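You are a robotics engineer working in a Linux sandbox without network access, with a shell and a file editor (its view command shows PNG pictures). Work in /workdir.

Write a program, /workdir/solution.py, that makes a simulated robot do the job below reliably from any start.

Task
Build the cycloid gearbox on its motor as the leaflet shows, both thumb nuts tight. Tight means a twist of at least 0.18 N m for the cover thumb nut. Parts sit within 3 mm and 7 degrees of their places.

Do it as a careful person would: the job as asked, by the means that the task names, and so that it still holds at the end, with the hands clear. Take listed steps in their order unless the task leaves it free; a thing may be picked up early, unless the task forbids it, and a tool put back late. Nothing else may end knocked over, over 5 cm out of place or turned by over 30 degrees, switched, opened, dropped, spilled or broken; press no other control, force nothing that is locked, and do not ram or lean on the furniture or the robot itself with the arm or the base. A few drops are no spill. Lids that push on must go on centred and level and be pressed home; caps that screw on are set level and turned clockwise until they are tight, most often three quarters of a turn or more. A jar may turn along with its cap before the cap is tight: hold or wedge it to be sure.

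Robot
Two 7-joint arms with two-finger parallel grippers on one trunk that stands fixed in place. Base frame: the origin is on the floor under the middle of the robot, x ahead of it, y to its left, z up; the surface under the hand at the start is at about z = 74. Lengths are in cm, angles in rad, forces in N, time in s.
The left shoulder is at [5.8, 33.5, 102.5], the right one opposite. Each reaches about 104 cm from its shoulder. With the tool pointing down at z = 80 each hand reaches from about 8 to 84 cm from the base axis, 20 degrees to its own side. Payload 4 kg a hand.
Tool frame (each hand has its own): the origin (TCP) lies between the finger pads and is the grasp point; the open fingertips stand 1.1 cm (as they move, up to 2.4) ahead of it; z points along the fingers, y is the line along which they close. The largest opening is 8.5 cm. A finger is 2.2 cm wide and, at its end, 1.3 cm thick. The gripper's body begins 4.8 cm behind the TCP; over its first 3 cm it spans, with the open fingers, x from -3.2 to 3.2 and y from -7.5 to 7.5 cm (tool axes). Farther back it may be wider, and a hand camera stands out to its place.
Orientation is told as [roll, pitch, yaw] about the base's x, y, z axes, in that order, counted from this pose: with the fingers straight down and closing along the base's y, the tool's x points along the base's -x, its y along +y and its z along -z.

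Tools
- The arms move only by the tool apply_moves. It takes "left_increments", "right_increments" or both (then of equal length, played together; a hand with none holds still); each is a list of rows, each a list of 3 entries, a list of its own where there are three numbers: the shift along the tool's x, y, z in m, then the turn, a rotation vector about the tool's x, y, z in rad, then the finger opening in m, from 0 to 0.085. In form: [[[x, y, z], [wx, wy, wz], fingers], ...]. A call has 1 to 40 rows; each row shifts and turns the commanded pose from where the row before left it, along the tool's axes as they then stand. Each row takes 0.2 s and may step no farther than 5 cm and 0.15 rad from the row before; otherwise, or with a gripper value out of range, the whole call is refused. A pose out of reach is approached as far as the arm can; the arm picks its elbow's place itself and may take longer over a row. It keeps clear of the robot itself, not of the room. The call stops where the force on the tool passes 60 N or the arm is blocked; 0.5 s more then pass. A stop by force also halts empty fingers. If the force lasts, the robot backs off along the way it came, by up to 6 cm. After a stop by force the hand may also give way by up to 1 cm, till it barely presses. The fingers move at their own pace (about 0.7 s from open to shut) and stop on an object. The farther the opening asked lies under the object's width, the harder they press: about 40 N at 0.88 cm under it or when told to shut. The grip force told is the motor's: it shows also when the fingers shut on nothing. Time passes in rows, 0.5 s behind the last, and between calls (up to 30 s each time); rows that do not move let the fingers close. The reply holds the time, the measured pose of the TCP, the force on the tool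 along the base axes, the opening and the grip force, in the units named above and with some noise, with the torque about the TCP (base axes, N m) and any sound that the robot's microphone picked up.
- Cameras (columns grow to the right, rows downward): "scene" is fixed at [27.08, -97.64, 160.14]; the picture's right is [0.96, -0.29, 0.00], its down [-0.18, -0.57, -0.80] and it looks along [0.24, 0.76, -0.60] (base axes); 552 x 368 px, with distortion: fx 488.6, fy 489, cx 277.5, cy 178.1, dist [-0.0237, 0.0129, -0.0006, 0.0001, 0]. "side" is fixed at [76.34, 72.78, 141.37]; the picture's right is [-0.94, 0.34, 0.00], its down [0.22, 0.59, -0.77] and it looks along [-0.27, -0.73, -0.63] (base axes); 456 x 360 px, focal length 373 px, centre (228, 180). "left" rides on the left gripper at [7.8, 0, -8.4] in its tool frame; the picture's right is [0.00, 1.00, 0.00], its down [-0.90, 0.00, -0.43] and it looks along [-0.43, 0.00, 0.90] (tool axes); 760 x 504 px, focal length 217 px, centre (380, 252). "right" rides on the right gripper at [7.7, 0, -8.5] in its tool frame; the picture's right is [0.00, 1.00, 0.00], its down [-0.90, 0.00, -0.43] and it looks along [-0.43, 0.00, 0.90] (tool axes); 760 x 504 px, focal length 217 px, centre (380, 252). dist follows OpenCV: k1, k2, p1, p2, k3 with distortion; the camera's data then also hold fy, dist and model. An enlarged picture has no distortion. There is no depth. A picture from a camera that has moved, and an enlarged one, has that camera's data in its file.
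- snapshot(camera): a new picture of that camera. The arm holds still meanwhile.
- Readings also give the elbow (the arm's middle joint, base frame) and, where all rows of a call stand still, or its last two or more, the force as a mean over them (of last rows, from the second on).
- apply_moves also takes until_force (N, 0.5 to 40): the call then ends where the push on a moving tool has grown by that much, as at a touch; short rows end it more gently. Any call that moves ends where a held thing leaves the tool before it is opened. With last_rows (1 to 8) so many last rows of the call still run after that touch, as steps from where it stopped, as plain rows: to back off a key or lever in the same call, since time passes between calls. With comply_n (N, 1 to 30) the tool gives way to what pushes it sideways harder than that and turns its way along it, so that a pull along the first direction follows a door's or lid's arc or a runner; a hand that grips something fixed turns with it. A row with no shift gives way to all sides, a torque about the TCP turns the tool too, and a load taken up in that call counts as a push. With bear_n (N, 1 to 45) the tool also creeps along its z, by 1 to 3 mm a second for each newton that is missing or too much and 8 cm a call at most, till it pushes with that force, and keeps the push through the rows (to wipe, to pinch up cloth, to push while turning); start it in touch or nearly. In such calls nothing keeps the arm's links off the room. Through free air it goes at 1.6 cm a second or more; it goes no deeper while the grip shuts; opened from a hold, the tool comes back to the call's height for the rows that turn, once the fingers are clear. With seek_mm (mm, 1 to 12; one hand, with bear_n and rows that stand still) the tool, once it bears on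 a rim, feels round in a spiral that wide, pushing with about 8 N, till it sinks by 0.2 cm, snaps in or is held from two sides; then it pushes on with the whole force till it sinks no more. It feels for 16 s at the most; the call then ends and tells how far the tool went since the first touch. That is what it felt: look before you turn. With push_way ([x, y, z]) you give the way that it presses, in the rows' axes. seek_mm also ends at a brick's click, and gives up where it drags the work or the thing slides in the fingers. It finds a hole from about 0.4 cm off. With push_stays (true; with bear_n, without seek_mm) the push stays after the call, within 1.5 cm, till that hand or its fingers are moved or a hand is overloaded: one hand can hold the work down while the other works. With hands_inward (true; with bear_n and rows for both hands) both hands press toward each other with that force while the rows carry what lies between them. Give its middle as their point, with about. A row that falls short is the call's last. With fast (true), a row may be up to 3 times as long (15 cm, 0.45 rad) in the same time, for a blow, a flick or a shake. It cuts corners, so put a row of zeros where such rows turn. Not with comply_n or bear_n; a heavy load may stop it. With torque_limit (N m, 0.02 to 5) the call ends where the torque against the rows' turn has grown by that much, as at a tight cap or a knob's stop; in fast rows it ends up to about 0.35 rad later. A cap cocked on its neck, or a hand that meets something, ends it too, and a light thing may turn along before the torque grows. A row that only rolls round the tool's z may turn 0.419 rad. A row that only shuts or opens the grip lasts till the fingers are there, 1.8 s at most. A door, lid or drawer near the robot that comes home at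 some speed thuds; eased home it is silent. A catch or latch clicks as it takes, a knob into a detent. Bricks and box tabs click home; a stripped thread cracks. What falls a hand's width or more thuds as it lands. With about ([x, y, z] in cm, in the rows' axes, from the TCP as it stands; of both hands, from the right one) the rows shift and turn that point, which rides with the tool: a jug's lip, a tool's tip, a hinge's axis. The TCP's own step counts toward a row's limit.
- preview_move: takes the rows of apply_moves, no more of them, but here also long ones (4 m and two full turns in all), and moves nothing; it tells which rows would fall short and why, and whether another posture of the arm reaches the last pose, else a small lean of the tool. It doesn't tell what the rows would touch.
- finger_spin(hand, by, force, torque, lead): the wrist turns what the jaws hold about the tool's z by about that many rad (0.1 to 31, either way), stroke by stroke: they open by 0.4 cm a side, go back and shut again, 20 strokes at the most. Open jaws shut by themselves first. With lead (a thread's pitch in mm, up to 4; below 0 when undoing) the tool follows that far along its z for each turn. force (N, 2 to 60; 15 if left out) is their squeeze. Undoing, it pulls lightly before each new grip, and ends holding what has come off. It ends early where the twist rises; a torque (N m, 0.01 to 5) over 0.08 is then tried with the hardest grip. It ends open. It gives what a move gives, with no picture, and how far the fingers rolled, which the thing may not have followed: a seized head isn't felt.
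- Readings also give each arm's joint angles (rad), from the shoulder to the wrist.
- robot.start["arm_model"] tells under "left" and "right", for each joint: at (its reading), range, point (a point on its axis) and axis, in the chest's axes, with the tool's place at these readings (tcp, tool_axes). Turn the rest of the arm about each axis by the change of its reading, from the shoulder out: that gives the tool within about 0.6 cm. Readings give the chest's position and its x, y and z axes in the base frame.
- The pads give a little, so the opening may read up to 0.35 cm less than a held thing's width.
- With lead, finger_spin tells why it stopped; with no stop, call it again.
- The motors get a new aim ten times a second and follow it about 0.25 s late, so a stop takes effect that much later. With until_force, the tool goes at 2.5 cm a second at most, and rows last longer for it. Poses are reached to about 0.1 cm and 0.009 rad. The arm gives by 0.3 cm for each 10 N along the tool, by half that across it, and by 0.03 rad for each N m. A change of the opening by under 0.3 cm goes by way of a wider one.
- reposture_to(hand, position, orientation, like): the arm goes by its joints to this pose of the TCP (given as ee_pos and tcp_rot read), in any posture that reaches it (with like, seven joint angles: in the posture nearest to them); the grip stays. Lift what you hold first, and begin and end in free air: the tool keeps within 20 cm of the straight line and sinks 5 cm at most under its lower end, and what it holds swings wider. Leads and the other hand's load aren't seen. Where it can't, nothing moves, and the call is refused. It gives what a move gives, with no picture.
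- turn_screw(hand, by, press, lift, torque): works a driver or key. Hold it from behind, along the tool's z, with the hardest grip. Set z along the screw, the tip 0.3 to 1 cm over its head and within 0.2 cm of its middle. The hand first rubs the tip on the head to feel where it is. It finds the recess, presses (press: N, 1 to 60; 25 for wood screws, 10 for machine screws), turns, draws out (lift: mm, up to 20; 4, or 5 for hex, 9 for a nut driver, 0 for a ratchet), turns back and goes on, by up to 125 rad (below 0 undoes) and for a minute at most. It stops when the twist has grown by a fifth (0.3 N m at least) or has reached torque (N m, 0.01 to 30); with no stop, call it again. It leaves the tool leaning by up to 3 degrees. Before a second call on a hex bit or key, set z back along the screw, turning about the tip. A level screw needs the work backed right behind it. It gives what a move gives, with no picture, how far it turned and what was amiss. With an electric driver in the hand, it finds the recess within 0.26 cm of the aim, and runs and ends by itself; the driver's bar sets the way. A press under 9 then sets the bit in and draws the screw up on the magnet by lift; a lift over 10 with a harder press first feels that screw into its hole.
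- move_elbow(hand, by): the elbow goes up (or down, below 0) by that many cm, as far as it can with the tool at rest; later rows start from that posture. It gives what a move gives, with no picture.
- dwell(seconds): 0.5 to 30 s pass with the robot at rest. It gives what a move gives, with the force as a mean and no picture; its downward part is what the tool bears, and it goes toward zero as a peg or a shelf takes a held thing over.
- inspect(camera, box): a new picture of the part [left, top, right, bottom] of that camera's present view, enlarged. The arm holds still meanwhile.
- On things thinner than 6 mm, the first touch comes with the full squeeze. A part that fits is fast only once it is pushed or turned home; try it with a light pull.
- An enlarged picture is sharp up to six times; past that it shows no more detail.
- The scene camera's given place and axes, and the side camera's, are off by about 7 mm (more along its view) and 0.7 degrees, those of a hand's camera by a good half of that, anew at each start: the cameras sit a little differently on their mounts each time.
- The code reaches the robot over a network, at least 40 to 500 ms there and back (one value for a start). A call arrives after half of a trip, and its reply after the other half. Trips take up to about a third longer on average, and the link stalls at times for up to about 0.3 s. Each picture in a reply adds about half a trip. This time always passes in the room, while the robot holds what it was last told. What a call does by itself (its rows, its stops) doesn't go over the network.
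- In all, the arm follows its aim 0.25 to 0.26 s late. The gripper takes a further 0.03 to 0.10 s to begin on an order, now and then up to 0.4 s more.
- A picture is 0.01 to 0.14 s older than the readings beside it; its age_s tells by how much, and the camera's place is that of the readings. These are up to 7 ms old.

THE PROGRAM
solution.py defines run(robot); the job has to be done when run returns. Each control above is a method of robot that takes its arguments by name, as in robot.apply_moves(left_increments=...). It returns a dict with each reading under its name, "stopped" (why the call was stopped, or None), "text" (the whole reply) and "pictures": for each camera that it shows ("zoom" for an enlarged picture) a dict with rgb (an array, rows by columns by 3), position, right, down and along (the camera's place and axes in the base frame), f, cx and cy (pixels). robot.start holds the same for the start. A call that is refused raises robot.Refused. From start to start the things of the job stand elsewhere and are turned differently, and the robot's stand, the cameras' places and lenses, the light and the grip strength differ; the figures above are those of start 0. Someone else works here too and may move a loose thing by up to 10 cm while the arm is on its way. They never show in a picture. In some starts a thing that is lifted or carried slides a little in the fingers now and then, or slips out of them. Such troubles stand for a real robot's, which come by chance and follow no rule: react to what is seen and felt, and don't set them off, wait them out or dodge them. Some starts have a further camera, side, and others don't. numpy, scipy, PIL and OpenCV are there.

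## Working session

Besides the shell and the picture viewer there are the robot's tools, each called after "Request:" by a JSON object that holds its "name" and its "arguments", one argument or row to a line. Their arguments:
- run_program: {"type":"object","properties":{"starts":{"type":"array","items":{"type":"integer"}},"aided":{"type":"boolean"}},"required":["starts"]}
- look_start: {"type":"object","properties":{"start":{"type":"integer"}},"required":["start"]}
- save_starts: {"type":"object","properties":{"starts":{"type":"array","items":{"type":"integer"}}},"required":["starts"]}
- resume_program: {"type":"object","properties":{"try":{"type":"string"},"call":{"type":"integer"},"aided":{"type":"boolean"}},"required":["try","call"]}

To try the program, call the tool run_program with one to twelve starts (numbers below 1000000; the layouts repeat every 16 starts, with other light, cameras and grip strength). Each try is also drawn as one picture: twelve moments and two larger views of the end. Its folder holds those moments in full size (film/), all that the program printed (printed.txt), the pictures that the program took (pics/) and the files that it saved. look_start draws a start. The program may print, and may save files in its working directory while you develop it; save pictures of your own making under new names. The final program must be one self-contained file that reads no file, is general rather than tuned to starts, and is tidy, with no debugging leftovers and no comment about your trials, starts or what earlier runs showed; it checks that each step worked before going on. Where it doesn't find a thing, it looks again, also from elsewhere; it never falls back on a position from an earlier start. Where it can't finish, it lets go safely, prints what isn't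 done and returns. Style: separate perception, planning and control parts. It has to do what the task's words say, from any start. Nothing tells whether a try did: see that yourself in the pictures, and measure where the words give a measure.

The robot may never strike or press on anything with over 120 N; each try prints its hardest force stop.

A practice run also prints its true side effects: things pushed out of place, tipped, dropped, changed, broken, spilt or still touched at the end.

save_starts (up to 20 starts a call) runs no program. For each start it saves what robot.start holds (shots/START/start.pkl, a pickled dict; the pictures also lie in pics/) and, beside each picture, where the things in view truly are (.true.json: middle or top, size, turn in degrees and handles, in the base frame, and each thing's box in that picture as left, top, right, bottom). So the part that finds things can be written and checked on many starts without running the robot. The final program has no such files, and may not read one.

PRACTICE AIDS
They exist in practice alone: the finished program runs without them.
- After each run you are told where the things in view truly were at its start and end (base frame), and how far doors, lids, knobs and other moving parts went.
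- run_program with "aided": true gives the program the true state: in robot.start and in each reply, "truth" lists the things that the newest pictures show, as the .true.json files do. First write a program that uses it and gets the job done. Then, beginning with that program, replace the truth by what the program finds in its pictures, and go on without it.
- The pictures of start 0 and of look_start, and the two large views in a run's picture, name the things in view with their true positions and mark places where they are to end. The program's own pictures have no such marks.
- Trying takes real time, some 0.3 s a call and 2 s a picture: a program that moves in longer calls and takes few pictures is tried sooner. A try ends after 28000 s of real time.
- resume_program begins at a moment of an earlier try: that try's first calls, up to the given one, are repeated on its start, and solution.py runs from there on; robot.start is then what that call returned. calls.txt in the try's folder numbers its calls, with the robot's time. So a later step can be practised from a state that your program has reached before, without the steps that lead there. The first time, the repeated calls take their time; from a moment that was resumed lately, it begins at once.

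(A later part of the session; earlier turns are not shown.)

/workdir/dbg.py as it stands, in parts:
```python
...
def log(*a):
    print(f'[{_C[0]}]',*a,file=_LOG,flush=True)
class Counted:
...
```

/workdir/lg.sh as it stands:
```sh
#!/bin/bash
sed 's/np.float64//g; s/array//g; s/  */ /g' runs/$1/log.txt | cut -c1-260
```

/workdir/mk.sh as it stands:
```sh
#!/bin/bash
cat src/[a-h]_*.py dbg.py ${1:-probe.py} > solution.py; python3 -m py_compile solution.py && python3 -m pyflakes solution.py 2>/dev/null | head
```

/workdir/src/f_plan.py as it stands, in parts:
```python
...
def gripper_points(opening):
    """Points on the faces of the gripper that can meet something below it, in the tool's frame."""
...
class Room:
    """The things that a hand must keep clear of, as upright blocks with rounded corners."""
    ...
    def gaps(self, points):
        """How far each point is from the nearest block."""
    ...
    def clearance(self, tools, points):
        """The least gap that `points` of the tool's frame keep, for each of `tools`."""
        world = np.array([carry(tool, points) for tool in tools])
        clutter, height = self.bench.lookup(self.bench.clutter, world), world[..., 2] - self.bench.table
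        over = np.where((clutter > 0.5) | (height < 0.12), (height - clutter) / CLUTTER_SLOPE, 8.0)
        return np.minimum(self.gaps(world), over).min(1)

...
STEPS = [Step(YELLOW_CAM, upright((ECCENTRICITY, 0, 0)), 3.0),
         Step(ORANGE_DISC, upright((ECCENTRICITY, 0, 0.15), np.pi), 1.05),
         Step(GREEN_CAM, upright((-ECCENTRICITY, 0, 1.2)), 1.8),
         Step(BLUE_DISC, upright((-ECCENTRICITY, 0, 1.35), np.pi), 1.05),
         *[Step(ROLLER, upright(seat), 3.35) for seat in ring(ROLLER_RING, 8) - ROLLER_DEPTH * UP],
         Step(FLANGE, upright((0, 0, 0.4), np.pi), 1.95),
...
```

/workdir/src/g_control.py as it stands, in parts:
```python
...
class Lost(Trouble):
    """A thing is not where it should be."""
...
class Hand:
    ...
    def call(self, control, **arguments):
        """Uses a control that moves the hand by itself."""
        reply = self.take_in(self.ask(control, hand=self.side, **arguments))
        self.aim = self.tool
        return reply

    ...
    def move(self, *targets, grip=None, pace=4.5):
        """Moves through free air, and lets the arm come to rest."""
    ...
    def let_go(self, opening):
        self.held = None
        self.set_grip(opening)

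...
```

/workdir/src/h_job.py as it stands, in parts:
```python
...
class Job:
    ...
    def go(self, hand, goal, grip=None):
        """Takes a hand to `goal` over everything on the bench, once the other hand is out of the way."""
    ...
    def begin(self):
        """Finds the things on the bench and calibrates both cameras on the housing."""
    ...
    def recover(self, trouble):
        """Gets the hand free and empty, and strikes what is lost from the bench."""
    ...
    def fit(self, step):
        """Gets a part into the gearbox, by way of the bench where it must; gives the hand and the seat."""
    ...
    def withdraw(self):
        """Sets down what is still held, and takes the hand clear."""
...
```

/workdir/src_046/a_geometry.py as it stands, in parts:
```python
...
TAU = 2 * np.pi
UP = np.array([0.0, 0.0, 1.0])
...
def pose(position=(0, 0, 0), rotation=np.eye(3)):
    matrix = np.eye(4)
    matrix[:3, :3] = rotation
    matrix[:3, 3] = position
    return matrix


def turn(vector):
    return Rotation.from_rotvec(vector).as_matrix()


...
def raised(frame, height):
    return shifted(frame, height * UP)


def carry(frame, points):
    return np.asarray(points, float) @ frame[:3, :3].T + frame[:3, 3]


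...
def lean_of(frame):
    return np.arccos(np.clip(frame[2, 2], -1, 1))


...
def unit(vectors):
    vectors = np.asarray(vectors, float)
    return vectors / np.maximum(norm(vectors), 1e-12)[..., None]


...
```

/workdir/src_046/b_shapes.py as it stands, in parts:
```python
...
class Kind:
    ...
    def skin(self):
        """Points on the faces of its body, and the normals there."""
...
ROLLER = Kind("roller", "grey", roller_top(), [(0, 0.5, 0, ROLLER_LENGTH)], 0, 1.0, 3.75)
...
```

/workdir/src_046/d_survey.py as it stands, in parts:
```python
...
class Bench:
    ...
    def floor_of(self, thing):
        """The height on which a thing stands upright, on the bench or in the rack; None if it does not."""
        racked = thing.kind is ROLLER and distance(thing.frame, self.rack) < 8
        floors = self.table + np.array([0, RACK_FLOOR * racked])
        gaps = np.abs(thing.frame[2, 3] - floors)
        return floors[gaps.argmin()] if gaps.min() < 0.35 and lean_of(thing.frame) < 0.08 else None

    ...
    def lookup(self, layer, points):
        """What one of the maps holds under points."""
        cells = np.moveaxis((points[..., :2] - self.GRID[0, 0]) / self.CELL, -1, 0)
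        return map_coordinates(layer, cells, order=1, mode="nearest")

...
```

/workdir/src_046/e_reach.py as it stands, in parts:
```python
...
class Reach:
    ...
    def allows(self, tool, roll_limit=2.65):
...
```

View /workdir/runs/048_start122/film.png

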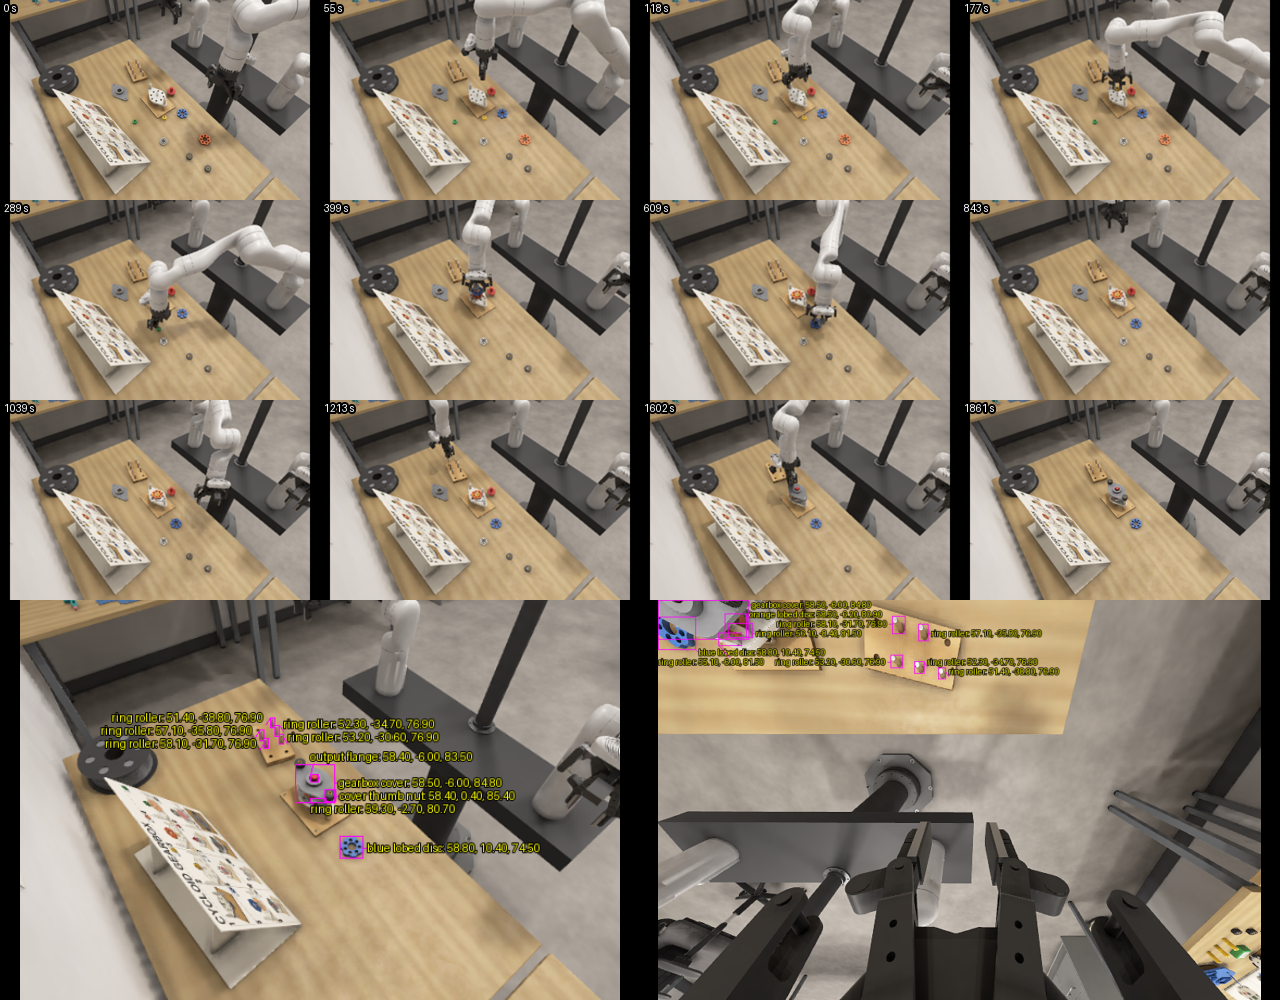

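```bash
cd /workdir && cat probe_drop.py; sed -n 205,271p src/b_shapes.py
```

```text
def _stand(job,step):
    """runs fit, but ends with the part in hand instead of putting it in"""
    Job.put_in=lambda self,hand,step: None
    return job.fit(step)[0]
def _drops(robot):
    job=Job(robot);job.begin();b=job.bench
    rng=np.random.default_rng(int(abs(b.housing[0,3]*1000+b.housing[1,3]*7777))%100000)
    S={s.kind:s for s in STEPS};gone=set()
    order=[GREEN_CAM,FLANGE,YELLOW_CAM,BEARING,GREEN_CAM,FLANGE,NUT,YELLOW_CAM,BEARING,FLANGE,ROLLER,GREEN_CAM,FLANGE,YELLOW_CAM]
    for n,kind in enumerate(order):
        if kind in gone: continue
        try:
            hand=_stand(job,S[kind]);thing=hand.held
            for _ in range(200):
                p=np.array([rng.uniform(62,82),b.housing[1,3]+rng.uniform(-25,30),b.table+rng.uniform(5,9)])
                tilt=rng.uniform(.8,1.05) if kind is not FLANGE else rng.uniform(.5,1.0)
                be=hand.reach.bearing(p);tool=tool_pose(p,be+3*hand.reach.sign+rng.uniform(-1,1),tilt_toward(heading(be+rng.uniform(-.8,.8)),tilt))
                if hand.reach.allows(tool) and hand.reach.allows(raised(tool,4)) and Room(b,thing).clearance([tool],hand.points(8.5))[0]>1 and b.lookup(b.margin,p[None])[0]>9: break
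            job.go(hand,tool)
            log('== DROP',n,kind.name,p,round(tilt,2))
            thing.frame=hand.part;hand.let_go(open_for(thing)+1);hand.call('dwell',seconds=3)
            job.recover(Lost(thing,'was dropped'))
            hand=_stand(job,S[kind]);log('== RECOVERED',n,kind.name)
            job.put_aside(hand)
        except (Trouble,Unfinished) as t:
            log('== FAILED',n,kind.name,t);gone.add(kind)
            try: job.withdraw()
            except Exception as e: log(e)
def run(robot):
    try: _drops(Counted(robot))
    except Exception:
        import traceback;log(traceback.format_exc());raise
        self.period, self.width, self.tip = period, width, tip
        self.height = max(high for _, _, _, high in body)
        self.radius = max(abs(x) + radius for x, radius, _, _ in body)
        self.tumbled, self.most_lean, self.rests, self.grips = shape, 0.8, (), []

    def topples(self, cylinders, most_lean, rests, end_to_end=True):
        """Marks a part that can fall over; it is stood up again by way of the leans in `rests`.

        It is then held across one of its `cylinders`, the first if possible, or else from end to end."""
        self.tumbled, self.most_lean, self.rests = tumbled_shape(cylinders), most_lean, rests
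        self.grips = [Grip(2 * radius, False, low, high) for radius, low, high in cylinders]
        self.grips += [Grip(self.height, True, self.height / 2, self.height / 2)] * end_to_end

    def skin(self):
        """Points on the faces of its body, and the normals there."""
        points, normals, outward = [], [], ring(1.0, 16)
        for x, radius, low, high in self.body:
            points += [0.7 * radius * outward + (x, 0, z) for z in (low, high)]
            points += [radius * outward + (x, 0, z) for z in np.linspace(low, high, 5)]
            normals += [np.tile(-UP, (16, 1)), np.tile(UP, (16, 1))] + 5 * [outward]
        return np.vstack(points), np.vstack(normals)

    def surround(self, border):
        """Points that enclose it, in its frame."""
        return np.vstack([ring(self.radius + border, 12) + z * UP for z in (0, self.height)])

    def resting(self, lean):
        """Its pose when it leans toward +x and touches the level 0, with its middle over the origin."""
        rotation = turn((0, lean, 0))
        return pose((-np.sin(lean) * self.height / 2, 0, -(self.skin[0] @ rotation[2]).min()), rotation)

    def yaws(self, step):
        """Turns that cover all ways in which it can stand."""
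        return np.linspace(0, self.period, max(1, int(round(self.period / step))), endpoint=False)


def rhombus_body(low, high):
    return [(x, 4.3 - 3.1 * abs(x) / POST_OFFSET, low, high) for x in np.linspace(-POST_OFFSET, POST_OFFSET, 7)]


CAM_BODY = [(0, 1.1, 0, 1.2), (0, 1.3, 0, 0.15)]
FLANGE_BODY = [(0, 2.05, 0, 2.0), (0, 2.4, 2.0, 2.45), (0, 0.85, 2.45, 5.8)]
YELLOW_CAM = Kind("yellow cam", "yellow", cam_shape(-ECCENTRICITY), CAM_BODY, TAU, 2.2, 0.35)
GREEN_CAM = Kind("green cam", "green", cam_shape(ECCENTRICITY), CAM_BODY, TAU, 2.2, 0.35)
ORANGE_DISC = Kind("orange disc", "orange", disc_shape(True), [(0, 2.95, 0, 1)], LOBE_PITCH, 5.6, 0.25)
BLUE_DISC = Kind("blue disc", "blue", disc_shape(False), [(0, 2.95, 0, 1)], LOBE_PITCH, 5.6, 0.25)
ROLLER = Kind("roller", "grey", roller_top(), [(0, 0.5, 0, ROLLER_LENGTH)], 0, 1.0, 3.75)
FLANGE = Kind("flange", "red", flange_shape(), FLANGE_BODY, LOBE_PITCH, 1.66, 3.6)
BEARING = Kind("bearing", "grey", bearing_shape(), [(0, 1.75, 0, 1)], 0, 3.5, 0.3)
COVER = Kind("cover", "grey", cover_shape(), rhombus_body(0, 0.7) + [(0, 2.2, 0.7, 1.8)], np.pi, 4.35, 1.0)
NUT = Kind("thumb nut", "grey", nut_shape(), [(0, 1.4, 0, 1.5)], 0, 2.75, 0.3)
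HOUSING = Kind("housing", "grey", housing_shape(True), rhombus_body(-PLATE_HEIGHT, 0) + [(0, 0.4, 0, SHAFT_TOP)]
               + [(x, radius, 0, top) for x in (-POST_OFFSET, POST_OFFSET)
                  for radius, top in ((0.8, POST_TOP), (0.5, STUD_TOP))], np.pi, 0, 0)
FLANGE_PINS, ROLLER_FOOT, SHAFT_BACK, NUT_HUB = flange_pins(), roller_foot(), shaft_back(), Shape(1.5).rim(0.8, 1.5)
CAMS, DISCS = (YELLOW_CAM, GREEN_CAM), (ORANGE_DISC, BLUE_DISC)
for cam in CAMS:
    cam.topples([(1.1, 0.12, 1.17), (1.33, 0, 0.12)], np.pi, (0.3, 1.78))
ROLLER.topples([(0.5, 0.04, ROLLER_LENGTH - 0.04)], np.pi / 2, (0, np.pi / 2))
FLANGE.topples([(0.84, 2.65, 5.75), (2.39, 2.0, 2.45)], 2.2, (0, 1.41, 1.99), end_to_end=False)
BEARING.topples([(1.75, 0, 1)], np.pi / 2, (0.2, np.pi / 2))
BEARING.tumbled.loops += BEARING.shape.loops[1:]
NUT.topples([(1.37, 0.3, 1.5), (0.8, 0, 0.3)], np.pi, (0, np.pi / 2))
KIT = [YELLOW_CAM, ORANGE_DISC, GREEN_CAM, BLUE_DISC] + 8 * [ROLLER] + [FLANGE, BEARING, COVER, NUT, NUT]
```

```bash
cd /workdir && cat > probe_hem.py <<'EOF'
def _stand(job,step):
    Job.put_in=lambda self,hand,step: None
    return job.fit(step)[0]
def _drops(robot):
    job=Job(robot);job.begin();b=job.bench
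    rng=np.random.default_rng(int(abs(b.housing[0,3]*1000+b.housing[1,3]*7777))%100000)
    step=STEPS[4];hand=None
    for n in range(6):
        try:
            hand=hand if hand and hand.held else _stand(job,step);thing=hand.held;room=Room(b,thing)
            for _ in range(20000):
                base,(hx,hy)=(b.housing,(8.5,6.0)) if rng.random()<.75 else (b.rack,(8.5,4.5))
                s=rng.choice([-1,1]);gap=rng.uniform(.6,2.2)
                if rng.random()<.7: p=np.array([rng.uniform(-hx,hx)*.8,s*(hy+gap),0]);out=np.array([0,s,0.]);al=np.array([1.,0,0])
                else: p=np.array([s*(hx+gap),rng.uniform(-hy,hy)*.8,0]);out=np.array([s,0,0.]);al=np.array([0,1.,0])
                d=rng.choice([-1,1])*al+out*rng.uniform(-(gap-.5)/4.6,.3)
                p=carry(base,p);p[2]=b.table+.3;d=base[:3,:3]@unit(d)
                frame=pose(p,turn(.4*np.cross(UP,d))@turn(rng.uniform(0,TAU)*UP));tool=frame@hand.hold
                if b.lookup(b.margin,p[None])[0]>4 and hand.reach.allows(tool) and hand.reach.allows(raised(tool,4)) and room.clearance([tool],gripper_points(2.2))[0]>.3 and room.gaps(carry(frame,ROLLER.skin[0])).min()>.05: break
            else: log('no pose');break
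            job.go(hand,raised(tool,4));hand.move(tool,pace=1)
            log('== DROP',n,'board' if base is b.housing else 'rack',p,d)
            thing.frame=hand.part;hand.let_go(2.2);hand.call('dwell',seconds=2)
            job.recover(Lost(thing,'was dropped'))
            hand=_stand(job,step) 
            log('== RECOVERED',n,[ (t.frame[:3,3].round(1),round(lean_of(t.frame),2)) for t in b.loose if t.kind is ROLLER and not b.floor_of(t)])
        except (Trouble,Unfinished) as t:
            log('== FAILED',n,t);break
    job.withdraw()
def run(robot):
    try: _drops(Counted(robot))
    except Exception:
        import traceback;log(traceback.format_exc());raise
EOF
./mk.sh probe_hem.py
```

```text
(no output)
```

Request:
{"name": "run_program", "arguments": {
  "starts": [122,3,5,8,12,14],
  "aided": true
}}

```text
start 122: the program ran to its end; ended at 1158 s after 527 calls; force stops 0; side effects: gb roller0 on the floor; picture: runs/049_start122/film.png
truly, at the start (base frame, cm): yellow cam middle [61.4, 4.4, 74.6], turned 55.0 degrees; orange lobed disc middle [53.3, 25.5, 74.5], turned -165.0 degrees; green cam middle [75.0, -2.7, 74.6], turned -154.0 degrees; blue lobed disc middle [52.2, 7.7, 74.5], turned -9.0 degrees; ring roller middle [54.2, -26.5, 76.9], turned -103.0 degrees; ring roller middle [53.2, -30.6, 76.9], turned -103.0 degrees; ring roller middle [52.3, -34.7, 76.9], turned -103.0 degrees; ring roller middle [51.4, -38.8, 76.9], turned -103.0 degrees; ring roller middle [59.0, -27.6, 76.9], turned -103.0 degrees; ring roller middle [58.1, -31.7, 76.9], turned -103.0 degrees; ring roller middle [57.2, -35.8, 76.9], turned -103.0 degrees; ring roller middle [56.3, -39.9, 76.9], turned -103.0 degrees; output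 flange middle [48.4, -6.4, 76.9], turned 14.0 degrees; ball bearing middle [69.8, 14.6, 74.5], turned 39.0 degrees; gearbox cover middle [71.4, -24.8, 74.9], turned 92.0 degrees; cover thumb nut middle [62.0, 36.3, 74.7], turned 4.0 degrees
truly, at the end (base frame, cm): yellow cam middle [61.4, 4.4, 74.6], turned 55.0 degrees; orange lobed disc middle [53.3, 25.5, 74.5], turned -165.0 degrees; green cam middle [75.0, -2.7, 74.6], turned -154.0 degrees; blue lobed disc middle [52.2, 7.7, 74.5], turned -9.0 degrees; ring roller middle [57.6, 45.3, 0.5], turned -45.0 degrees; ring roller middle [53.2, -30.6, 76.9], turned -103.0 degrees; ring roller middle [52.3, -34.7, 76.9], turned -103.0 degrees; ring roller middle [51.4, -38.8, 76.9], turned -103.0 degrees; ring roller middle [59.0, -27.6, 76.9], turned -103.0 degrees; ring roller middle [58.1, -31.7, 76.9], turned -103.0 degrees; ring roller middle [57.2, -35.8, 76.9], turned -103.0 degrees; ring roller middle [56.3, -39.9, 76.9], turned -103.0 degrees; output flange middle [48.4, -6.4, 76.9], turned 14.0 degrees; ball bearing middle [69.8, 14.6, 74.5], turned 39.0 degrees; gearbox cover middle [71.4, -24.8, 74.9], turned 92.0 degrees; cover thumb nut middle [62.0, 36.3, 74.7], turned 4.0 degrees
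Trying again: the roller was dropped.
Trying again: the roller did not come between the fingers.
Trying again: the roller did not come between the fingers.
Trying again: the roller did not come between the fingers.

start 3: the program ran to its end; ended at 621 s after 309 calls; force stops 0; side effects: gb roller0 is still touched; picture: runs/049_start3/film.png
truly, at the start (base frame, cm): yellow cam middle [54.3, 41.8, 74.6], turned -121.0 degrees; orange lobed disc middle [90.8, 28.5, 74.5], turned 2.0 degrees; green cam middle [56.8, -7.1, 74.6], turned -89.0 degrees; blue lobed disc middle [51.6, 13.7, 74.5], turned 44.0 degrees; ring roller middle [56.0, -15.5, 76.9], turned -87.0 degrees; ring roller middle [56.2, -19.7, 76.9], turned -87.0 degrees; ring roller middle [56.4, -23.9, 76.9], turned -87.0 degrees; ring roller middle [56.6, -28.1, 76.9], turned -87.0 degrees; ring roller middle [61.0, -15.3, 76.9], turned -87.0 degrees; ring roller middle [61.2, -19.5, 76.9], turned -87.0 degrees; ring roller middle [61.4, -23.7, 76.9], turned -87.0 degrees; ring roller middle [61.6, -27.9, 76.9], turned -87.0 degrees; output flange middle [70.3, 16.5, 76.9], turned -5.0 degrees; ball bearing middle [75.8, -0.2, 74.5], turned 51.0 degrees; gearbox cover middle [77.6, -15.5, 74.9], turned 77.0 degrees; cover thumb nut middle [72.3, 28.3, 74.7], turned -19.0 degrees
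truly, at the end (base frame, cm): yellow cam middle [54.3, 41.8, 74.6], turned -121.0 degrees; orange lobed disc middle [90.8, 28.5, 74.5], turned 2.0 degrees; green cam middle [56.7, -7.8, 74.6], turned -89.0 degrees; blue lobed disc middle [51.6, 13.7, 74.5], turned 44.0 degrees; ring roller middle [55.2, -4.2, 117.0], turned -178.0 degrees; ring roller middle [56.2, -19.7, 76.9], turned -87.0 degrees; ring roller middle [56.4, -23.9, 76.9], turned -87.0 degrees; ring roller middle [56.6, -28.1, 76.9], turned -87.0 degrees; ring roller middle [51.1, -34.7, 76.3], turned -71.0 degrees; ring roller middle [61.2, -19.5, 76.9], turned -87.0 degrees; ring roller middle [61.4, -23.7, 76.9], turned -87.0 degrees; ring roller middle [61.6, -27.9, 76.9], turned -87.0 degrees; output flange middle [70.3, 16.5, 76.9], turned -5.0 degrees; ball bearing middle [75.8, -0.2, 74.5], turned 51.0 degrees; gearbox cover middle [77.6, -15.5, 74.9], turned 77.0 degrees; cover thumb nut middle [72.3, 28.3, 74.7], turned -19.0 degrees
Trying again: the roller was dropped.
Trying again: the roller was dropped.
Trying again: the roller may have rolled.
Trying again: the roller was dropped.
Trying again: the roller was dropped.
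Trying again: the roller may have rolled.
Trying again: the roller was dropped.
Trying again: the roller was dropped.
Trying again: the right hand fell 3.2 cm and 0.79 rad short.
Trying again: the right hand fell 5.2 cm and 0.78 rad short.
Trying again: the right hand fell 9.2 cm and 0.77 rad short.
Trying again: the right hand fell 12.3 cm and 0.76 rad short.
Trying again: the right hand fell 16.1 cm and 0.76 rad short.
Trying again: the right hand fell 19.9 cm and 0.76 rad short.
Trying again: the right hand fell 23.9 cm and 0.77 rad short.
Trying again: the right hand fell 0.9 cm and 0.01 rad short.
Trying again: the right hand fell 1.4 cm and 0.01 rad short.
Trying again: the right hand fell 1.6 cm and 0.01 rad short.
Trying again: the right hand fell 2.7 cm and 0.01 rad short.
Trying again: the right hand fell 2.9 cm and 0.01 rad short.
Trying again: the right hand fell 2.9 cm and 0.01 rad short.
the right hand fell 2.8 cm and 0.02 rad short
the right hand fell 3.2 cm and 0.01 rad short
the right hand fell 3.2 cm and 0.01 rad short

start 5: the program ran to its end; ended at 915 s after 388 calls; force stops 0; side effects: none; picture: runs/049_start5/film.png
truly, at the start (base frame, cm): yellow cam middle [79.6, 24.3, 74.6], turned -90.0 degrees; orange lobed disc middle [55.3, 16.1, 74.5], turned 106.0 degrees; green cam middle [76.8, 13.6, 74.6], turned 143.0 degrees; blue lobed disc middle [67.2, 14.6, 74.5], turned -59.0 degrees; ring roller middle [61.1, -30.2, 76.9], turned -94.0 degrees; ring roller middle [60.8, -34.4, 76.9], turned -94.0 degrees; ring roller middle [60.5, -38.6, 76.9], turned -94.0 degrees; ring roller middle [60.2, -42.8, 76.9], turned -94.0 degrees; ring roller middle [66.1, -30.6, 76.9], turned -94.0 degrees; ring roller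 middle [65.8, -34.8, 76.9], turned -94.0 degrees; ring roller middle [65.5, -39.0, 76.9], turned -94.0 degrees; ring roller middle [65.2, -43.1, 76.9], turned -94.0 degrees; output flange middle [58.5, 0.8, 76.9], turned 49.0 degrees; ball bearing middle [71.6, 22.4, 74.5], turned 19.0 degrees; gearbox cover middle [76.6, -8.9, 74.9], turned 67.0 degrees; cover thumb nut middle [73.5, 5.7, 74.7], turned -43.0 degrees
truly, at the end (base frame, cm): yellow cam middle [79.6, 24.3, 74.6], turned -90.0 degrees; orange lobed disc middle [55.3, 16.1, 74.5], turned 106.0 degrees; green cam middle [76.8, 13.6, 74.6], turned 143.0 degrees; blue lobed disc middle [67.2, 14.6, 74.5], turned -59.0 degrees; ring roller middle [64.2, -14.5, 75.4], turned -72.0 degrees; ring roller middle [60.8, -34.4, 76.9], turned -94.0 degrees; ring roller middle [60.5, -38.6, 76.9], turned -94.0 degrees; ring roller middle [60.2, -42.8, 76.9], turned -94.0 degrees; ring roller middle [66.0, -30.6, 76.9], turned -94.0 degrees; ring roller middle [65.8, -34.8, 76.9], turned -94.0 degrees; ring roller middle [65.5, -38.9, 76.9], turned -94.0 degrees; ring roller middle [65.2, -43.1, 76.9], turned -94.0 degrees; output flange middle [58.5, 0.8, 76.9], turned 49.0 degrees; ball bearing middle [71.6, 22.4, 74.5], turned 19.0 degrees; gearbox cover middle [65.9, -56.9, 74.9], turned 30.0 degrees; cover thumb nut middle [73.5, 5.7, 74.7], turned -43.0 degrees
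Trying again: the roller was dropped.
Trying again: the roller has slipped out of the fingers.
Trying again: the roller may have rolled.
Trying again: the roller was dropped.
Trying again: the roller may have rolled.
Trying again: the roller was dropped.
Trying again: the roller could not be taken as it lay.
Trying again: the roller was dropped.
Trying again: the roller has slipped out of the fingers.
Trying again: the roller was dropped.
Trying again: the roller did not come between the fingers.
Trying again: the roller may have rolled.

start 8: the program ran to its end; ended at 858 s after 392 calls; force stops 0; side effects: none; picture: runs/049_start8/film.png
truly, at the start (base frame, cm): yellow cam middle [71.4, -18.4, 74.6], turned -104.0 degrees; orange lobed disc middle [69.3, -9.3, 74.5], turned -42.0 degrees; green cam middle [46.5, -5.8, 74.6], turned 23.0 degrees; blue lobed disc middle [54.6, -4.4, 74.5], turned 56.0 degrees; ring roller middle [48.8, -26.5, 76.9], turned -105.0 degrees; ring roller middle [47.7, -30.5, 76.9], turned -105.0 degrees; ring roller middle [46.6, -34.6, 76.9], turned -105.0 degrees; ring roller middle [45.6, -38.7, 76.9], turned -105.0 degrees; ring roller middle [53.6, -27.8, 76.9], turned -105.0 degrees; ring roller middle [52.6, -31.8, 76.9], turned -105.0 degrees; ring roller middle [51.5, -35.9, 76.9], turned -105.0 degrees; ring roller middle [50.4, -39.9, 76.9], turned -105.0 degrees; output flange middle [62.0, 19.7, 76.9], turned 160.0 degrees; ball bearing middle [69.5, 1.4, 74.5], turned -1.0 degrees; gearbox cover middle [69.6, -39.9, 74.9], turned -132.0 degrees; cover thumb nut middle [46.8, 7.0, 74.7], turned 127.0 degrees
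truly, at the end (base frame, cm): yellow cam middle [71.4, -18.4, 74.6], turned -104.0 degrees; orange lobed disc middle [61.3, 4.3, 74.5], turned -26.0 degrees; green cam middle [46.5, -5.8, 74.6], turned 23.0 degrees; blue lobed disc middle [54.6, -4.4, 74.5], turned 56.0 degrees; ring roller middle [72.1, -28.5, 76.3], turned -127.0 degrees; ring roller middle [47.7, -30.6, 76.9], turned -105.0 degrees; ring roller middle [46.6, -34.6, 76.9], turned -105.0 degrees; ring roller middle [45.6, -38.7, 76.9], turned -105.0 degrees; ring roller middle [46.3, -18.0, 76.3], turned 142.0 degrees; ring roller middle [52.6, -31.8, 76.9], turned -105.0 degrees; ring roller middle [51.5, -35.9, 76.9], turned -105.0 degrees; ring roller middle [50.4, -40.0, 76.9], turned -105.0 degrees; output flange middle [62.0, 19.7, 76.9], turned 160.0 degrees; ball bearing middle [69.5, 1.4, 74.5], turned -1.0 degrees; gearbox cover middle [69.6, -39.9, 74.9], turned -132.0 degrees; cover thumb nut middle [46.8, 7.0, 74.7], turned 127.0 degrees
Trying again: the roller was dropped.
Trying again: the roller may have rolled.
Trying again: the roller was dropped.
Trying again: the roller could not be taken as it lay.
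Trying again: the roller was dropped.
Trying again: the roller could not be reached: the fingers met something.
Trying again: the roller could not be reached: the fingers met something.
Trying again: the roller may have rolled.
Trying again: the roller was dropped.
Trying again: the roller may have rolled.
Trying again: the roller did not come between the fingers.
Trying again: the roller was dropped.
Trying again: the left hand fell 2.0 cm and 0.01 rad short.
Trying again: the left hand fell 3.9 cm and 0.00 rad short.
Trying again: the left hand fell 4.0 cm and 0.00 rad short.
Trying again: the left hand fell 4.0 cm and 0.00 rad short.
Trying again: the left hand fell 4.0 cm and 0.00 rad short.

start 12: the program ran to its end; ended at 422 s after 175 calls; force stops 0; side effects: none; picture: runs/049_start12/film.png
truly, at the start (base frame, cm): yellow cam middle [64.4, -4.5, 74.6], turned -44.0 degrees; orange lobed disc middle [52.9, -18.1, 74.5], turned -127.0 degrees; green cam middle [56.6, -0.1, 74.6], turned -33.0 degrees; blue lobed disc middle [64.9, 19.2, 74.5], turned -121.0 degrees; ring roller middle [56.9, -29.4, 76.9], turned -96.0 degrees; ring roller middle [56.5, -33.5, 76.9], turned -96.0 degrees; ring roller middle [56.0, -37.7, 76.9], turned -96.0 degrees; ring roller middle [55.6, -41.9, 76.9], turned -96.0 degrees; ring roller middle [61.9, -29.9, 76.9], turned -96.0 degrees; ring roller middle [61.4, -34.0, 76.9], turned -96.0 degrees; ring roller middle [61.0, -38.2, 76.9], turned -96.0 degrees; ring roller middle [60.6, -42.4, 76.9], turned -96.0 degrees; output flange middle [73.6, 16.5, 76.9], turned -108.0 degrees; ball bearing middle [68.8, 2.6, 74.5], turned 88.0 degrees; gearbox cover middle [74.6, -35.1, 74.9], turned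 -157.0 degrees; cover thumb nut middle [63.1, 30.5, 74.7], turned 92.0 degrees
truly, at the end (base frame, cm): yellow cam middle [64.4, -4.5, 74.6], turned -44.0 degrees; orange lobed disc middle [52.9, -18.1, 74.5], turned -127.0 degrees; green cam middle [56.6, -0.1, 74.6], turned -33.0 degrees; blue lobed disc middle [64.9, 19.2, 74.5], turned -121.0 degrees; ring roller middle [54.0, -49.6, 76.3], turned -150.0 degrees; ring roller middle [56.4, -33.5, 76.9], turned -96.0 degrees; ring roller middle [56.0, -37.7, 76.9], turned -96.0 degrees; ring roller middle [55.6, -41.9, 76.9], turned -96.0 degrees; ring roller middle [58.4, -25.7, 74.5], turned -79.0 degrees; ring roller middle [61.4, -34.0, 76.9], turned -96.0 degrees; ring roller middle [61.0, -38.2, 76.9], turned -96.0 degrees; ring roller middle [60.6, -42.4, 76.9], turned -96.0 degrees; output flange middle [73.6, 16.5, 76.9], turned -108.0 degrees; ball bearing middle [68.8, 2.6, 74.5], turned 88.0 degrees; gearbox cover middle [74.6, -35.1, 74.9], turned -157.0 degrees; cover thumb nut middle [63.1, 30.5, 74.7], turned 92.0 degrees
Trying again: the roller was dropped.
Trying again: the roller was dropped.
Trying again: the roller may have rolled.
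Trying again: the roller is not where it was.
Trying again: the roller could not be taken as it lay.
Trying again: the roller could not be taken as it lay.
Trying again: the roller could not be taken as it lay.

start 14: the program ran to its end; ended at 786 s after 373 calls; force stops 0; side effects: none; picture: runs/049_start14/film.png
truly, at the start (base frame, cm): yellow cam middle [72.1, 18.3, 74.6], turned -180.0 degrees; orange lobed disc middle [75.1, -6.1, 74.5], turned 131.0 degrees; green cam middle [47.3, -17.6, 74.6], turned -138.0 degrees; blue lobed disc middle [47.1, 3.0, 74.5], turned 118.0 degrees; ring roller middle [53.9, -34.2, 76.9], turned -92.0 degrees; ring roller middle [53.7, -38.4, 76.9], turned -92.0 degrees; ring roller middle [53.6, -42.6, 76.9], turned -92.0 degrees; ring roller middle [53.4, -46.8, 76.9], turned -92.0 degrees; ring roller middle [58.9, -34.5, 76.9], turned -92.0 degrees; ring roller middle [58.7, -38.6, 76.9], turned -92.0 degrees; ring roller middle [58.6, -42.8, 76.9], turned -92.0 degrees; ring roller middle [58.4, -47.0, 76.9], turned -92.0 degrees; output flange middle [61.1, 17.4, 76.9], turned -35.0 degrees; ball bearing middle [62.7, 2.6, 74.5], turned -121.0 degrees; gearbox cover middle [73.1, -31.2, 74.9], turned 74.0 degrees; cover thumb nut middle [48.7, -4.8, 74.7], turned 0.0 degrees
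truly, at the end (base frame, cm): yellow cam middle [72.1, 18.3, 74.6], turned -180.0 degrees; orange lobed disc middle [75.1, -6.1, 74.5], turned 131.0 degrees; green cam middle [47.3, -17.6, 74.6], turned -138.0 degrees; blue lobed disc middle [47.1, 3.0, 74.5], turned 118.0 degrees; ring roller middle [46.6, -42.0, 76.3], turned 73.0 degrees; ring roller middle [46.7, -25.5, 76.3], turned -117.0 degrees; ring roller middle [53.5, -42.6, 76.9], turned -92.0 degrees; ring roller middle [53.4, -46.8, 76.9], turned -92.0 degrees; ring roller middle [66.0, -40.3, 76.3], turned 141.0 degrees; ring roller middle [50.9, -61.5, 76.3], turned 161.0 degrees; ring roller middle [58.5, -42.8, 76.9], turned -92.0 degrees; ring roller middle [58.4, -47.0, 76.9], turned -92.0 degrees; output flange middle [61.1, 17.4, 76.9], turned -35.0 degrees; ball bearing middle [62.7, 2.6, 74.5], turned -121.0 degrees; gearbox cover middle [73.1, -31.2, 74.9], turned 74.0 degrees; cover thumb nut middle [48.7, -4.8, 74.7], turned 0.0 degrees
Trying again: the roller was dropped.
Trying again: the roller was dropped.
Trying again: the roller may have rolled.
Trying again: the roller was dropped.
Trying again: the roller was dropped.
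Trying again: the roller may have rolled.
Trying again: the roller did not come between the fingers.
Trying again: the roller was dropped.
Trying again: the roller may have rolled.
Trying again: the roller was dropped.
Trying again: the roller may have rolled.
```

```bash
cd /workdir && for s in 122 3; do echo "#### $s"; grep -v "moved\|tap\|calib\|flat\|examine\|missing" runs/049_start$s/log.txt | cut -c1-200 | sed 's/array//g;s/np.float64//g' | tail -32; done
```

```text
#### 122
[375] wide 155 roller [] true [([57.6, 45.3, 0.5], 90, -45.0)]
[382] locate [156, 157, 158] roller at [ 52.9 -12.   76.4] 0.00 None true [([59.0, -27.6, 76.9], 0)]
[389] locate [159, 160, 161] roller at [ 56.4 -27.4  76.5] 0.25 (([ 53.74, -30.83,  78.01]), 0) true [([53.2, -30.6, 76.9], 0)]
[395] locate [162, 163, 164] roller at [ 55.  -33.3  76.5] 0.10 (([ 52.56, -34.97,  78.93]), 63) true [([52.3, -34.7, 76.9], 0)]
[402] locate [165, 166, 167] roller at [ 53.7 -39.1  76.5] 0.11 (([ 51.74, -39.18,  78.01]), 0) true [([51.4, -38.8, 76.9], 0)]
[402] plan right None [55.278 -8.103 85.698] 2.86 [ 0.363  0.029 -0.   ] (([46.5,  1.5]), (0.0))
[407] grip 0.0 26.9 [0.  0.  0.6] [-0.068  0.043  0.052]
[407] TROUBLE the roller did not come between the fingers [55.21 -8.06 85.75] 0.0
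[411] wide 168 roller [] true [([57.6, 45.3, 0.5], 90, -45.0)]
[419] locate [169, 170, 171] roller at [55.2 -7.6 76.2] 0.33 (([54.57, -8.14, 77.36]), 24) true [([59.0, -27.6, 76.9], 0)]
[425] locate [172, 173, 174] roller at [52.8 -6.  76.4] 0.00 None true [([59.0, -27.6, 76.9], 0)]
[431] locate [175, 176, 177] roller at [58.3 -6.  82.6] 0.41 (([61.66, -7.91, 80.61]), 90) true [([59.0, -27.6, 76.9], 0)]
[437] locate [178, 179, 180] roller at [ 58.3 -10.5  82.6] 0.45 (([58.99, -9.65, 82.1 ]), 21) true [([59.0, -27.6, 76.9], 0)]
[443] locate [181, 182, 183] roller at [ 52.8 -12.   76.4] 0.01 (([ 52.81, -12.22,  75.21]), 90) true [([59.0, -27.6, 76.9], 0)]
[449] locate [184, 185, 186] roller at [58.3 -1.5 82.6] 0.44 (([60.98, -1.75, 83.08]), 35) true [([59.0, -27.6, 76.9], 0)]
[456] locate [187, 188, 189] roller at [52.8  0.  76.4] 0.26 (([55.73, -1.5 , 78.05]), 81) true [([59.0, -27.6, 76.9], 0)]
[462] locate [190, 191, 192] roller at [63.8 -6.  76.4] 0.29 (([61.4 , -2.71, 78.25]), 92) true [([59.0, -27.6, 76.9], 0)]
[468] locate [193, 194, 195] roller at [ 63.8 -12.   76.4] 0.26 (([61.43, -9.97, 77.46]), 7) true [([59.0, -27.6, 76.9], 0)]
[470] wide 196 roller [] true [([57.6, 45.3, 0.5], 90, -45.0)]
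[472] wide 197 roller [([65.4, -3.6, 76.2])] true [([57.6, 45.3, 0.5], 90, -45.0)]
[478] locate [198, 199, 200] roller at [65.4 -3.6 76.2] 0.30 (([63.22, -5.5 , 79.25]), 11) true [([59.0, -27.6, 76.9], 0)]
[480] wide 201 roller [] true [([57.6, 45.3, 0.5], 90, -45.0)]
[482] wide 202 roller [] true [([57.6, 45.3, 0.5], 90, -45.0)]
[486] wide 203 roller [] true [([57.6, 45.3, 0.5], 90, -45.0)]
[488] wide 204 roller [] true [([57.6, 45.3, 0.5], 90, -45.0)]
[494] locate [205, 206, 207] roller at [63.8  0.  76.4] 0.30 (([61.43, -2.39, 77.02]), 0) true [([59.0, -27.6, 76.9], 0)]
[502] locate [208, 209, 210] roller at [ 56.4 -27.4  76.5] 0.24 (([ 53.78, -30.85,  78.01]), 0) true [([53.2, -30.6, 76.9], 0)]
[508] locate [211, 212, 213] roller at [ 55.  -33.3  76.5] 0.09 (([ 52.63, -35.02,  78.91]), 61) true [([52.3, -34.7, 76.9], 0)]
[517] locate [214, 215, 216] roller at [ 53.7 -39.1  76.5] 0.21 (([ 51.73, -39.32,  78.01]), 0) true [([51.4, -38.8, 76.9], 0)]
[517] plan right None [ 60.169 -10.338  85.701] -2.04 [ 0.184  0.314 -0.   ] (([ 58.5, -19.5]), (0.0))
[525] grip 0.03 29.0 [ 0.2 -0.3  0.2] [0.061 0.048 0.039]
[525] == FAILED 0 the roller could not be fitted: the roller did not come between the fingers
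#### 3
[218] == RECOVERED 3 []
[220] == DROP 4 board [56.281 -1.941 74.253] [-0.213 -0.977  0.   ]
[222] TROUBLE the roller was dropped [55.8  -4.26 80.01] 2.23
[226] wide 52 roller [([56.5, -4.9, 76.3])] true [([56.4, -5.0, 75.1], 109, 28.0), ([51.1, -34.7, 76.3], 0, -71.0)]
[232] locate [53, 54, 55] roller at [56.5 -4.9 76.3] 0.64 (([56.41, -5.02, 74.97]), 77) true [([56.4, -5.0, 75.1], 109)]
[232] plan right (1.0, False) [56.206 -6.376 76.961] -1.46 [ 0.607 -0.086  0.   ] (([52.5, -3. ]), (0.0))
[236] grip 0.98 37.1 [-0.2  0.3  0.3] [-0.026  0.096 -0.041]
[239] down [ 0.008 -0.029  0.043] [0.6 0.9 0.2]
[241] plan left None [52.508 -3.029 80.103] 2.27 [ 0. -0.  0.] None
[244] plan left None [52.527 -3.081 80.074] 2.27 [ 0. -0.  0.] None
[248] grip 0.98 37.3 [0.3 0.4 0. ] [ 0.063 -0.039  0.036]
[249] == RECOVERED 4 []
[251] == DROP 5 board [56.659 -0.259 74.224] [-0.167 -0.986  0.   ]
[253] TROUBLE the roller was dropped [56.36 -2.65 79.87] 2.25
[257] wide 57 roller [([55.6, -3.2, 76.2])] true [([55.6, -3.2, 74.5], 90, 160.0), ([51.1, -34.7, 76.3], 0, -71.0)]
[263] locate [58, 59, 60] roller at [55.6 -3.2 76.2] 0.65 (([55.59, -3.13, 74.42]), 90) true [([55.6, -3.2, 74.5], 90)]
[263] plan right (1.0, False) [54.682 -5.539 76.497] -1.93 [ 0.842 -0.318  0.   ] (([52.5, -1.5]), (0.0))
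[268] grip 1.02 36.9 [ 0.6  0.1 -0.3] [ 0.048 -0.021  0.093]
[271] TROUBLE the right hand fell 3.2 cm and 0.79 rad short [52.98 -2.39 80.98] 1.02
[274] TROUBLE the right hand fell 5.2 cm and 0.78 rad short [53.03 -2.3  84.98] 1.02
[277] TROUBLE the right hand fell 9.2 cm and 0.77 rad short [52.95 -2.34 88.8 ] 1.02
[280] TROUBLE the right hand fell 12.3 cm and 0.76 rad short [52.91 -2.34 92.69] 1.02
[283] TROUBLE the right hand fell 16.1 cm and 0.76 rad short [53.03 -2.37 96.61] 1.02
[286] TROUBLE the right hand fell 19.9 cm and 0.76 rad short [ 53.16  -2.56 100.47] 1.02
[289] TROUBLE the right hand fell 23.9 cm and 0.77 rad short [ 53.16  -2.67 104.44] 1.02
[291] TROUBLE the right hand fell 0.9 cm and 0.01 rad short [ 53.33  -2.9  107.62] 1.02
[293] TROUBLE the right hand fell 1.4 cm and 0.01 rad short [ 53.35  -3.17 110.27] 1.02
[295] TROUBLE the right hand fell 1.6 cm and 0.01 rad short [ 53.33  -3.4  112.71] 1.02
[297] TROUBLE the right hand fell 2.7 cm and 0.01 rad short [ 53.35  -3.46 113.97] 1.02
[299] TROUBLE the right hand fell 2.9 cm and 0.01 rad short [ 53.49  -3.71 115.06] 1.02
[301] TROUBLE the right hand fell 2.9 cm and 0.01 rad short [ 53.69  -3.84 116.21] 1.02
[303] == FAILED 5 the roller could not be fitted: the right hand fell 2.9 cm and 0.01 rad short
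```

```bash
cd /workdir && for s in 8 12 5; do echo "#### $s"; grep -v "moved\|tap\|calib\|flat\|examine\|missing\|wide" runs/049_start$s/log.txt | cut -c1-170 | sed 's/array//g;s/np.float64//g' | tail -22; done; grep -h "drag" runs/049_*/log.txt | cut -c1-200
```

```text
#### 8
[321] grip 0.0 34.1 [-0.3  0.  -0.2] [ 0.048 -0.034 -0.02 ]
[321] TROUBLE the roller did not come between the fingers [ 69.1  -26.42  76.6 ] 0.0
[333] locate [69, 70, 71] roller at [ 73.4 -27.6  76.2] 0.66 (([ 73.6 , -27.93,  74.44]), 90) true [([73.3, -27.8, 74.5], 90)]
[333] plan right (1.0, False) [ 73.215 -28.804  76.62 ] -1.98 [ 0.732 -0.321  0.   ] (([ 72. , -28.5]), (0.0))
[338] grip 0.97 42.2 [-0.2  1.1  0.9] [-0.035 -0.036 -0.09 ]
[341] down [ 0.095 -0.009  0.048] [ 0.3 -0.1  0.7]
[343] plan right None [ 46.535 -13.552  80.093] -2.62 [ 0. -0.  0.] None
[346] plan right None [ 46.638 -13.405  80.091] -2.62 [-0. -0.  0.] None
[350] grip 1.01 43.0 [-0.1  0.1  0.3] [-0.018  0.035 -0.051]
[351] == RECOVERED 3 []
[353] == DROP 4 rack [ 49.268 -22.627  74.242] [-0.937  0.35   0.   ]
[355] TROUBLE the roller was dropped [ 47.16 -21.65  79.81] 2.22
[366] locate [74, 75, 76] roller at [ 47.4 -22.6  76.2] 0.60 (([ 47.22, -22.6 ,  74.44]), 90) true [([47.1, -22.6, 74.5], 90)]
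[366] plan left (1.0, False) [ 43.827 -22.086  76.361] 2.99 [-0.149 -0.989  0.   ] (([ 46.5, -18. ]), (0.0))
[373] grip 0.96 43.4 [ 0.7 -0.7 -1.4] [0.043 0.006 0.069]
[377] down [-0.083 -0.039 -0.056] [-0.3 -0.2  0.2]
[380] TROUBLE the left hand fell 2.0 cm and 0.01 rad short [ 45.09 -19.3   81.58] 2.24
[382] TROUBLE the left hand fell 3.9 cm and 0.00 rad short [ 45.08 -19.3   81.66] 2.24
[384] TROUBLE the left hand fell 4.0 cm and 0.00 rad short [ 45.08 -19.3   81.66] 2.24
[386] TROUBLE the left hand fell 4.0 cm and 0.00 rad short [ 45.08 -19.29  81.66] 2.24
[388] TROUBLE the left hand fell 4.0 cm and 0.00 rad short [ 45.08 -19.3   81.66] 2.24
[390] == FAILED 4 the roller could not be fitted: the left hand fell 4.0 cm and 0.00 rad short
#### 12
[82] == DROP 1 rack [ 52.083 -37.71   74.213] [-0.381 -0.925  0.   ]
[84] TROUBLE the roller was dropped [ 51.21 -39.88  79.8 ] 2.26
[94] locate [30, 31, 32] roller at [ 51.3 -40.1  76.2] 0.61 (([ 51.32, -40.25,  74.41]), 90) true [([51.2, -40.3, 74.5], 90)]
[94] plan right (4.6, True) [ 50.549 -40.035  76.238] 2.87 [ 0. -0.  0.] (([ 53.222, -48.905]), (1.57))
[99] grip 4.6 25.0 [-0.5 -0.6  0.2] [-0.019 -0.035  0.092]
[102] down [-0.013 -0.018 -0.012] [-0.5  0.2  0.7]
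[104] TROUBLE the roller may have rolled [ 51.21 -50.36  80.26] 5.81
[115] locate [34, 35, 36] roller at [ 51.  -49.8  76.2] 0.61 (([ 51.16, -49.98,  74.41]), 90) true [([51.1, -49.8, 74.5], 90)]
[115] plan right (1.0, False) [ 50.241 -50.236  76.592] -2.87 [ 0.212 -0.771  0.   ] (([ 54. , -49.5]), (0.0))
[119] grip 1.0 24.7 [ 0.6 -0.5 -0.2] [ 0.039  0.036 -0.002]
[122] down [ 0.045 -0.026  0.115] [-0.5  0.1  1.1]
[124] plan right None [ 56.254 -29.727  80.75 ] -2.37 [ 0. -0.  0.] None
[126] TROUBLE the roller is not where it was [ 56.25 -29.77  84.74] 2.2
[137] locate [39, 40, 41] roller at [ 58.4 -25.9  76.2] 0.57 (([ 58.32, -25.63,  74.41]), 90) true [([58.4, -25.7, 74.5], 90)]
[137] TROUBLE the roller could not be taken as it lay [ 57.71 -34.33  89.23] 8.48
[148] locate [43, 44, 45] roller at [ 58.4 -25.7  76.2] 0.60 (([ 58.38, -25.76,  74.41]), 90) true [([58.4, -25.7, 74.5], 90)]
[148] TROUBLE the roller could not be taken as it lay [ 57.99 -34.29  89.19] 8.52
[158] locate [47, 48, 49] roller at [ 58.3 -25.7  76.2] 0.58 (([ 58.37, -25.75,  74.41]), 90) true [([58.4, -25.7, 74.5], 90)]
[158] TROUBLE the roller could not be taken as it lay [ 57.61 -34.27  89.24] 8.5
[168] locate [51, 52, 53] roller at [ 58.3 -25.7  76.2] 0.56 (([ 58.31, -25.6 ,  74.41]), 90) true [([58.4, -25.7, 74.5], 90)]
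[174] locate [54, 55, 56] roller at [ 56.1 -26.2  76.2] 0.61 (([ 58.41, -25.81,  74.41]), 90) true [([58.4, -25.7, 74.5], 90)]
[174] == FAILED 1 the roller could not be fitted: the roller could not be taken as it lay
#### 5
[324] plan left (1.0, False) [ 57.453 -24.727  76.482] 2.85 [-0.259 -0.862  0.   ] (([ 55.5, -24. ]), (0.0))
[332] grip 0.0 27.2 [ 0.3  0.6 -0.2] [-0.013  0.017  0.008]
[332] TROUBLE the roller did not come between the fingers [ 57.44 -24.71  76.49] 0.0
[345] locate [70, 71, 72] roller at [ 61.4 -24.8  76.2] 0.60 (([ 61.41, -24.78,  74.41]), 90) true [([61.4, -24.8, 74.5], 90)]
[345] plan right (1.0, False) [ 62.068 -24.537  76.509] -2.79 [-0.  0.  0.] (([ 55.626, -25.374]), (1.57))
[350] grip 0.97 34.1 [0.9 0.2 0.5] [ 0.022  0.057 -0.069]
[353] down [ 0.061  0.092 -0.007] [-0.2  0.5  1.1]
[355] TROUBLE the roller may have rolled [ 54.59 -26.32  80.34] 2.25
[367] locate [74, 75, 76] roller at [ 54.  -26.9  76.2] 0.63 (([ 54.14, -27.  ,  74.41]), 90) true [([54.0, -26.9, 74.5], 90)]
[367] plan right (1.0, False) [ 53.465 -27.672  76.587] -2.36 [ 0.562 -0.569  0.   ] (([ 55.5, -24. ]), (0.0))
[372] grip 1.0 33.7 [ 0.4  0.8 -0.2] [ 0.005 -0.008 -0.017]
[375] down [ 0.113 -0.038  0.046] [ 0.  -0.4  0.9]
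[377] plan right None [ 55.613 -24.038  80.059] -2.88 [ 0. -0.  0.] None
[379] plan right None [ 55.446 -23.887  80.059] -2.97 [-0. -0.  0.] None
[384] grip 1.0 33.4 [-0.5  0.3  0.1] [-0.016  0.007  0.031]
[385] == RECOVERED 4 []
[386] STOP stopped in row 13 (right hand): the held thing left the tool; the commanded pose is now the measured one 0.01 [59.56 -8.38 93.03]
[386] SOUND 2.49]
chest axes: [[1.0, 0.0001, 0.0001], [-0.0001, 1.0, 0.0], [-0.0001, 0.0, 1.0]]
heard: thud
stopped in row 13 (right hand): the held thing left the tool; the commanded pose is now the measured one
[386] == FAILED 5 the roller has slipped out of the fingers
[210] drag right [ 56.777 -14.563  77.257] (np.float64(3.141592653589793), array([ 0., -0.,  0.])) [ -0.51  -10.988   0.   ]
[214] dragged [ -0.437 -11.007   0.113] [1.1 1.6 4.5]
[156] drag right [ 65.387 -14.686  77.305] (np.float64(3.141592653589793), array([ 0., -0.,  0.])) [  2.208 -11.795  -0.   ]
[160] dragged [  2.543 -11.644   0.025] [-0.9  0.6  4.6]
```

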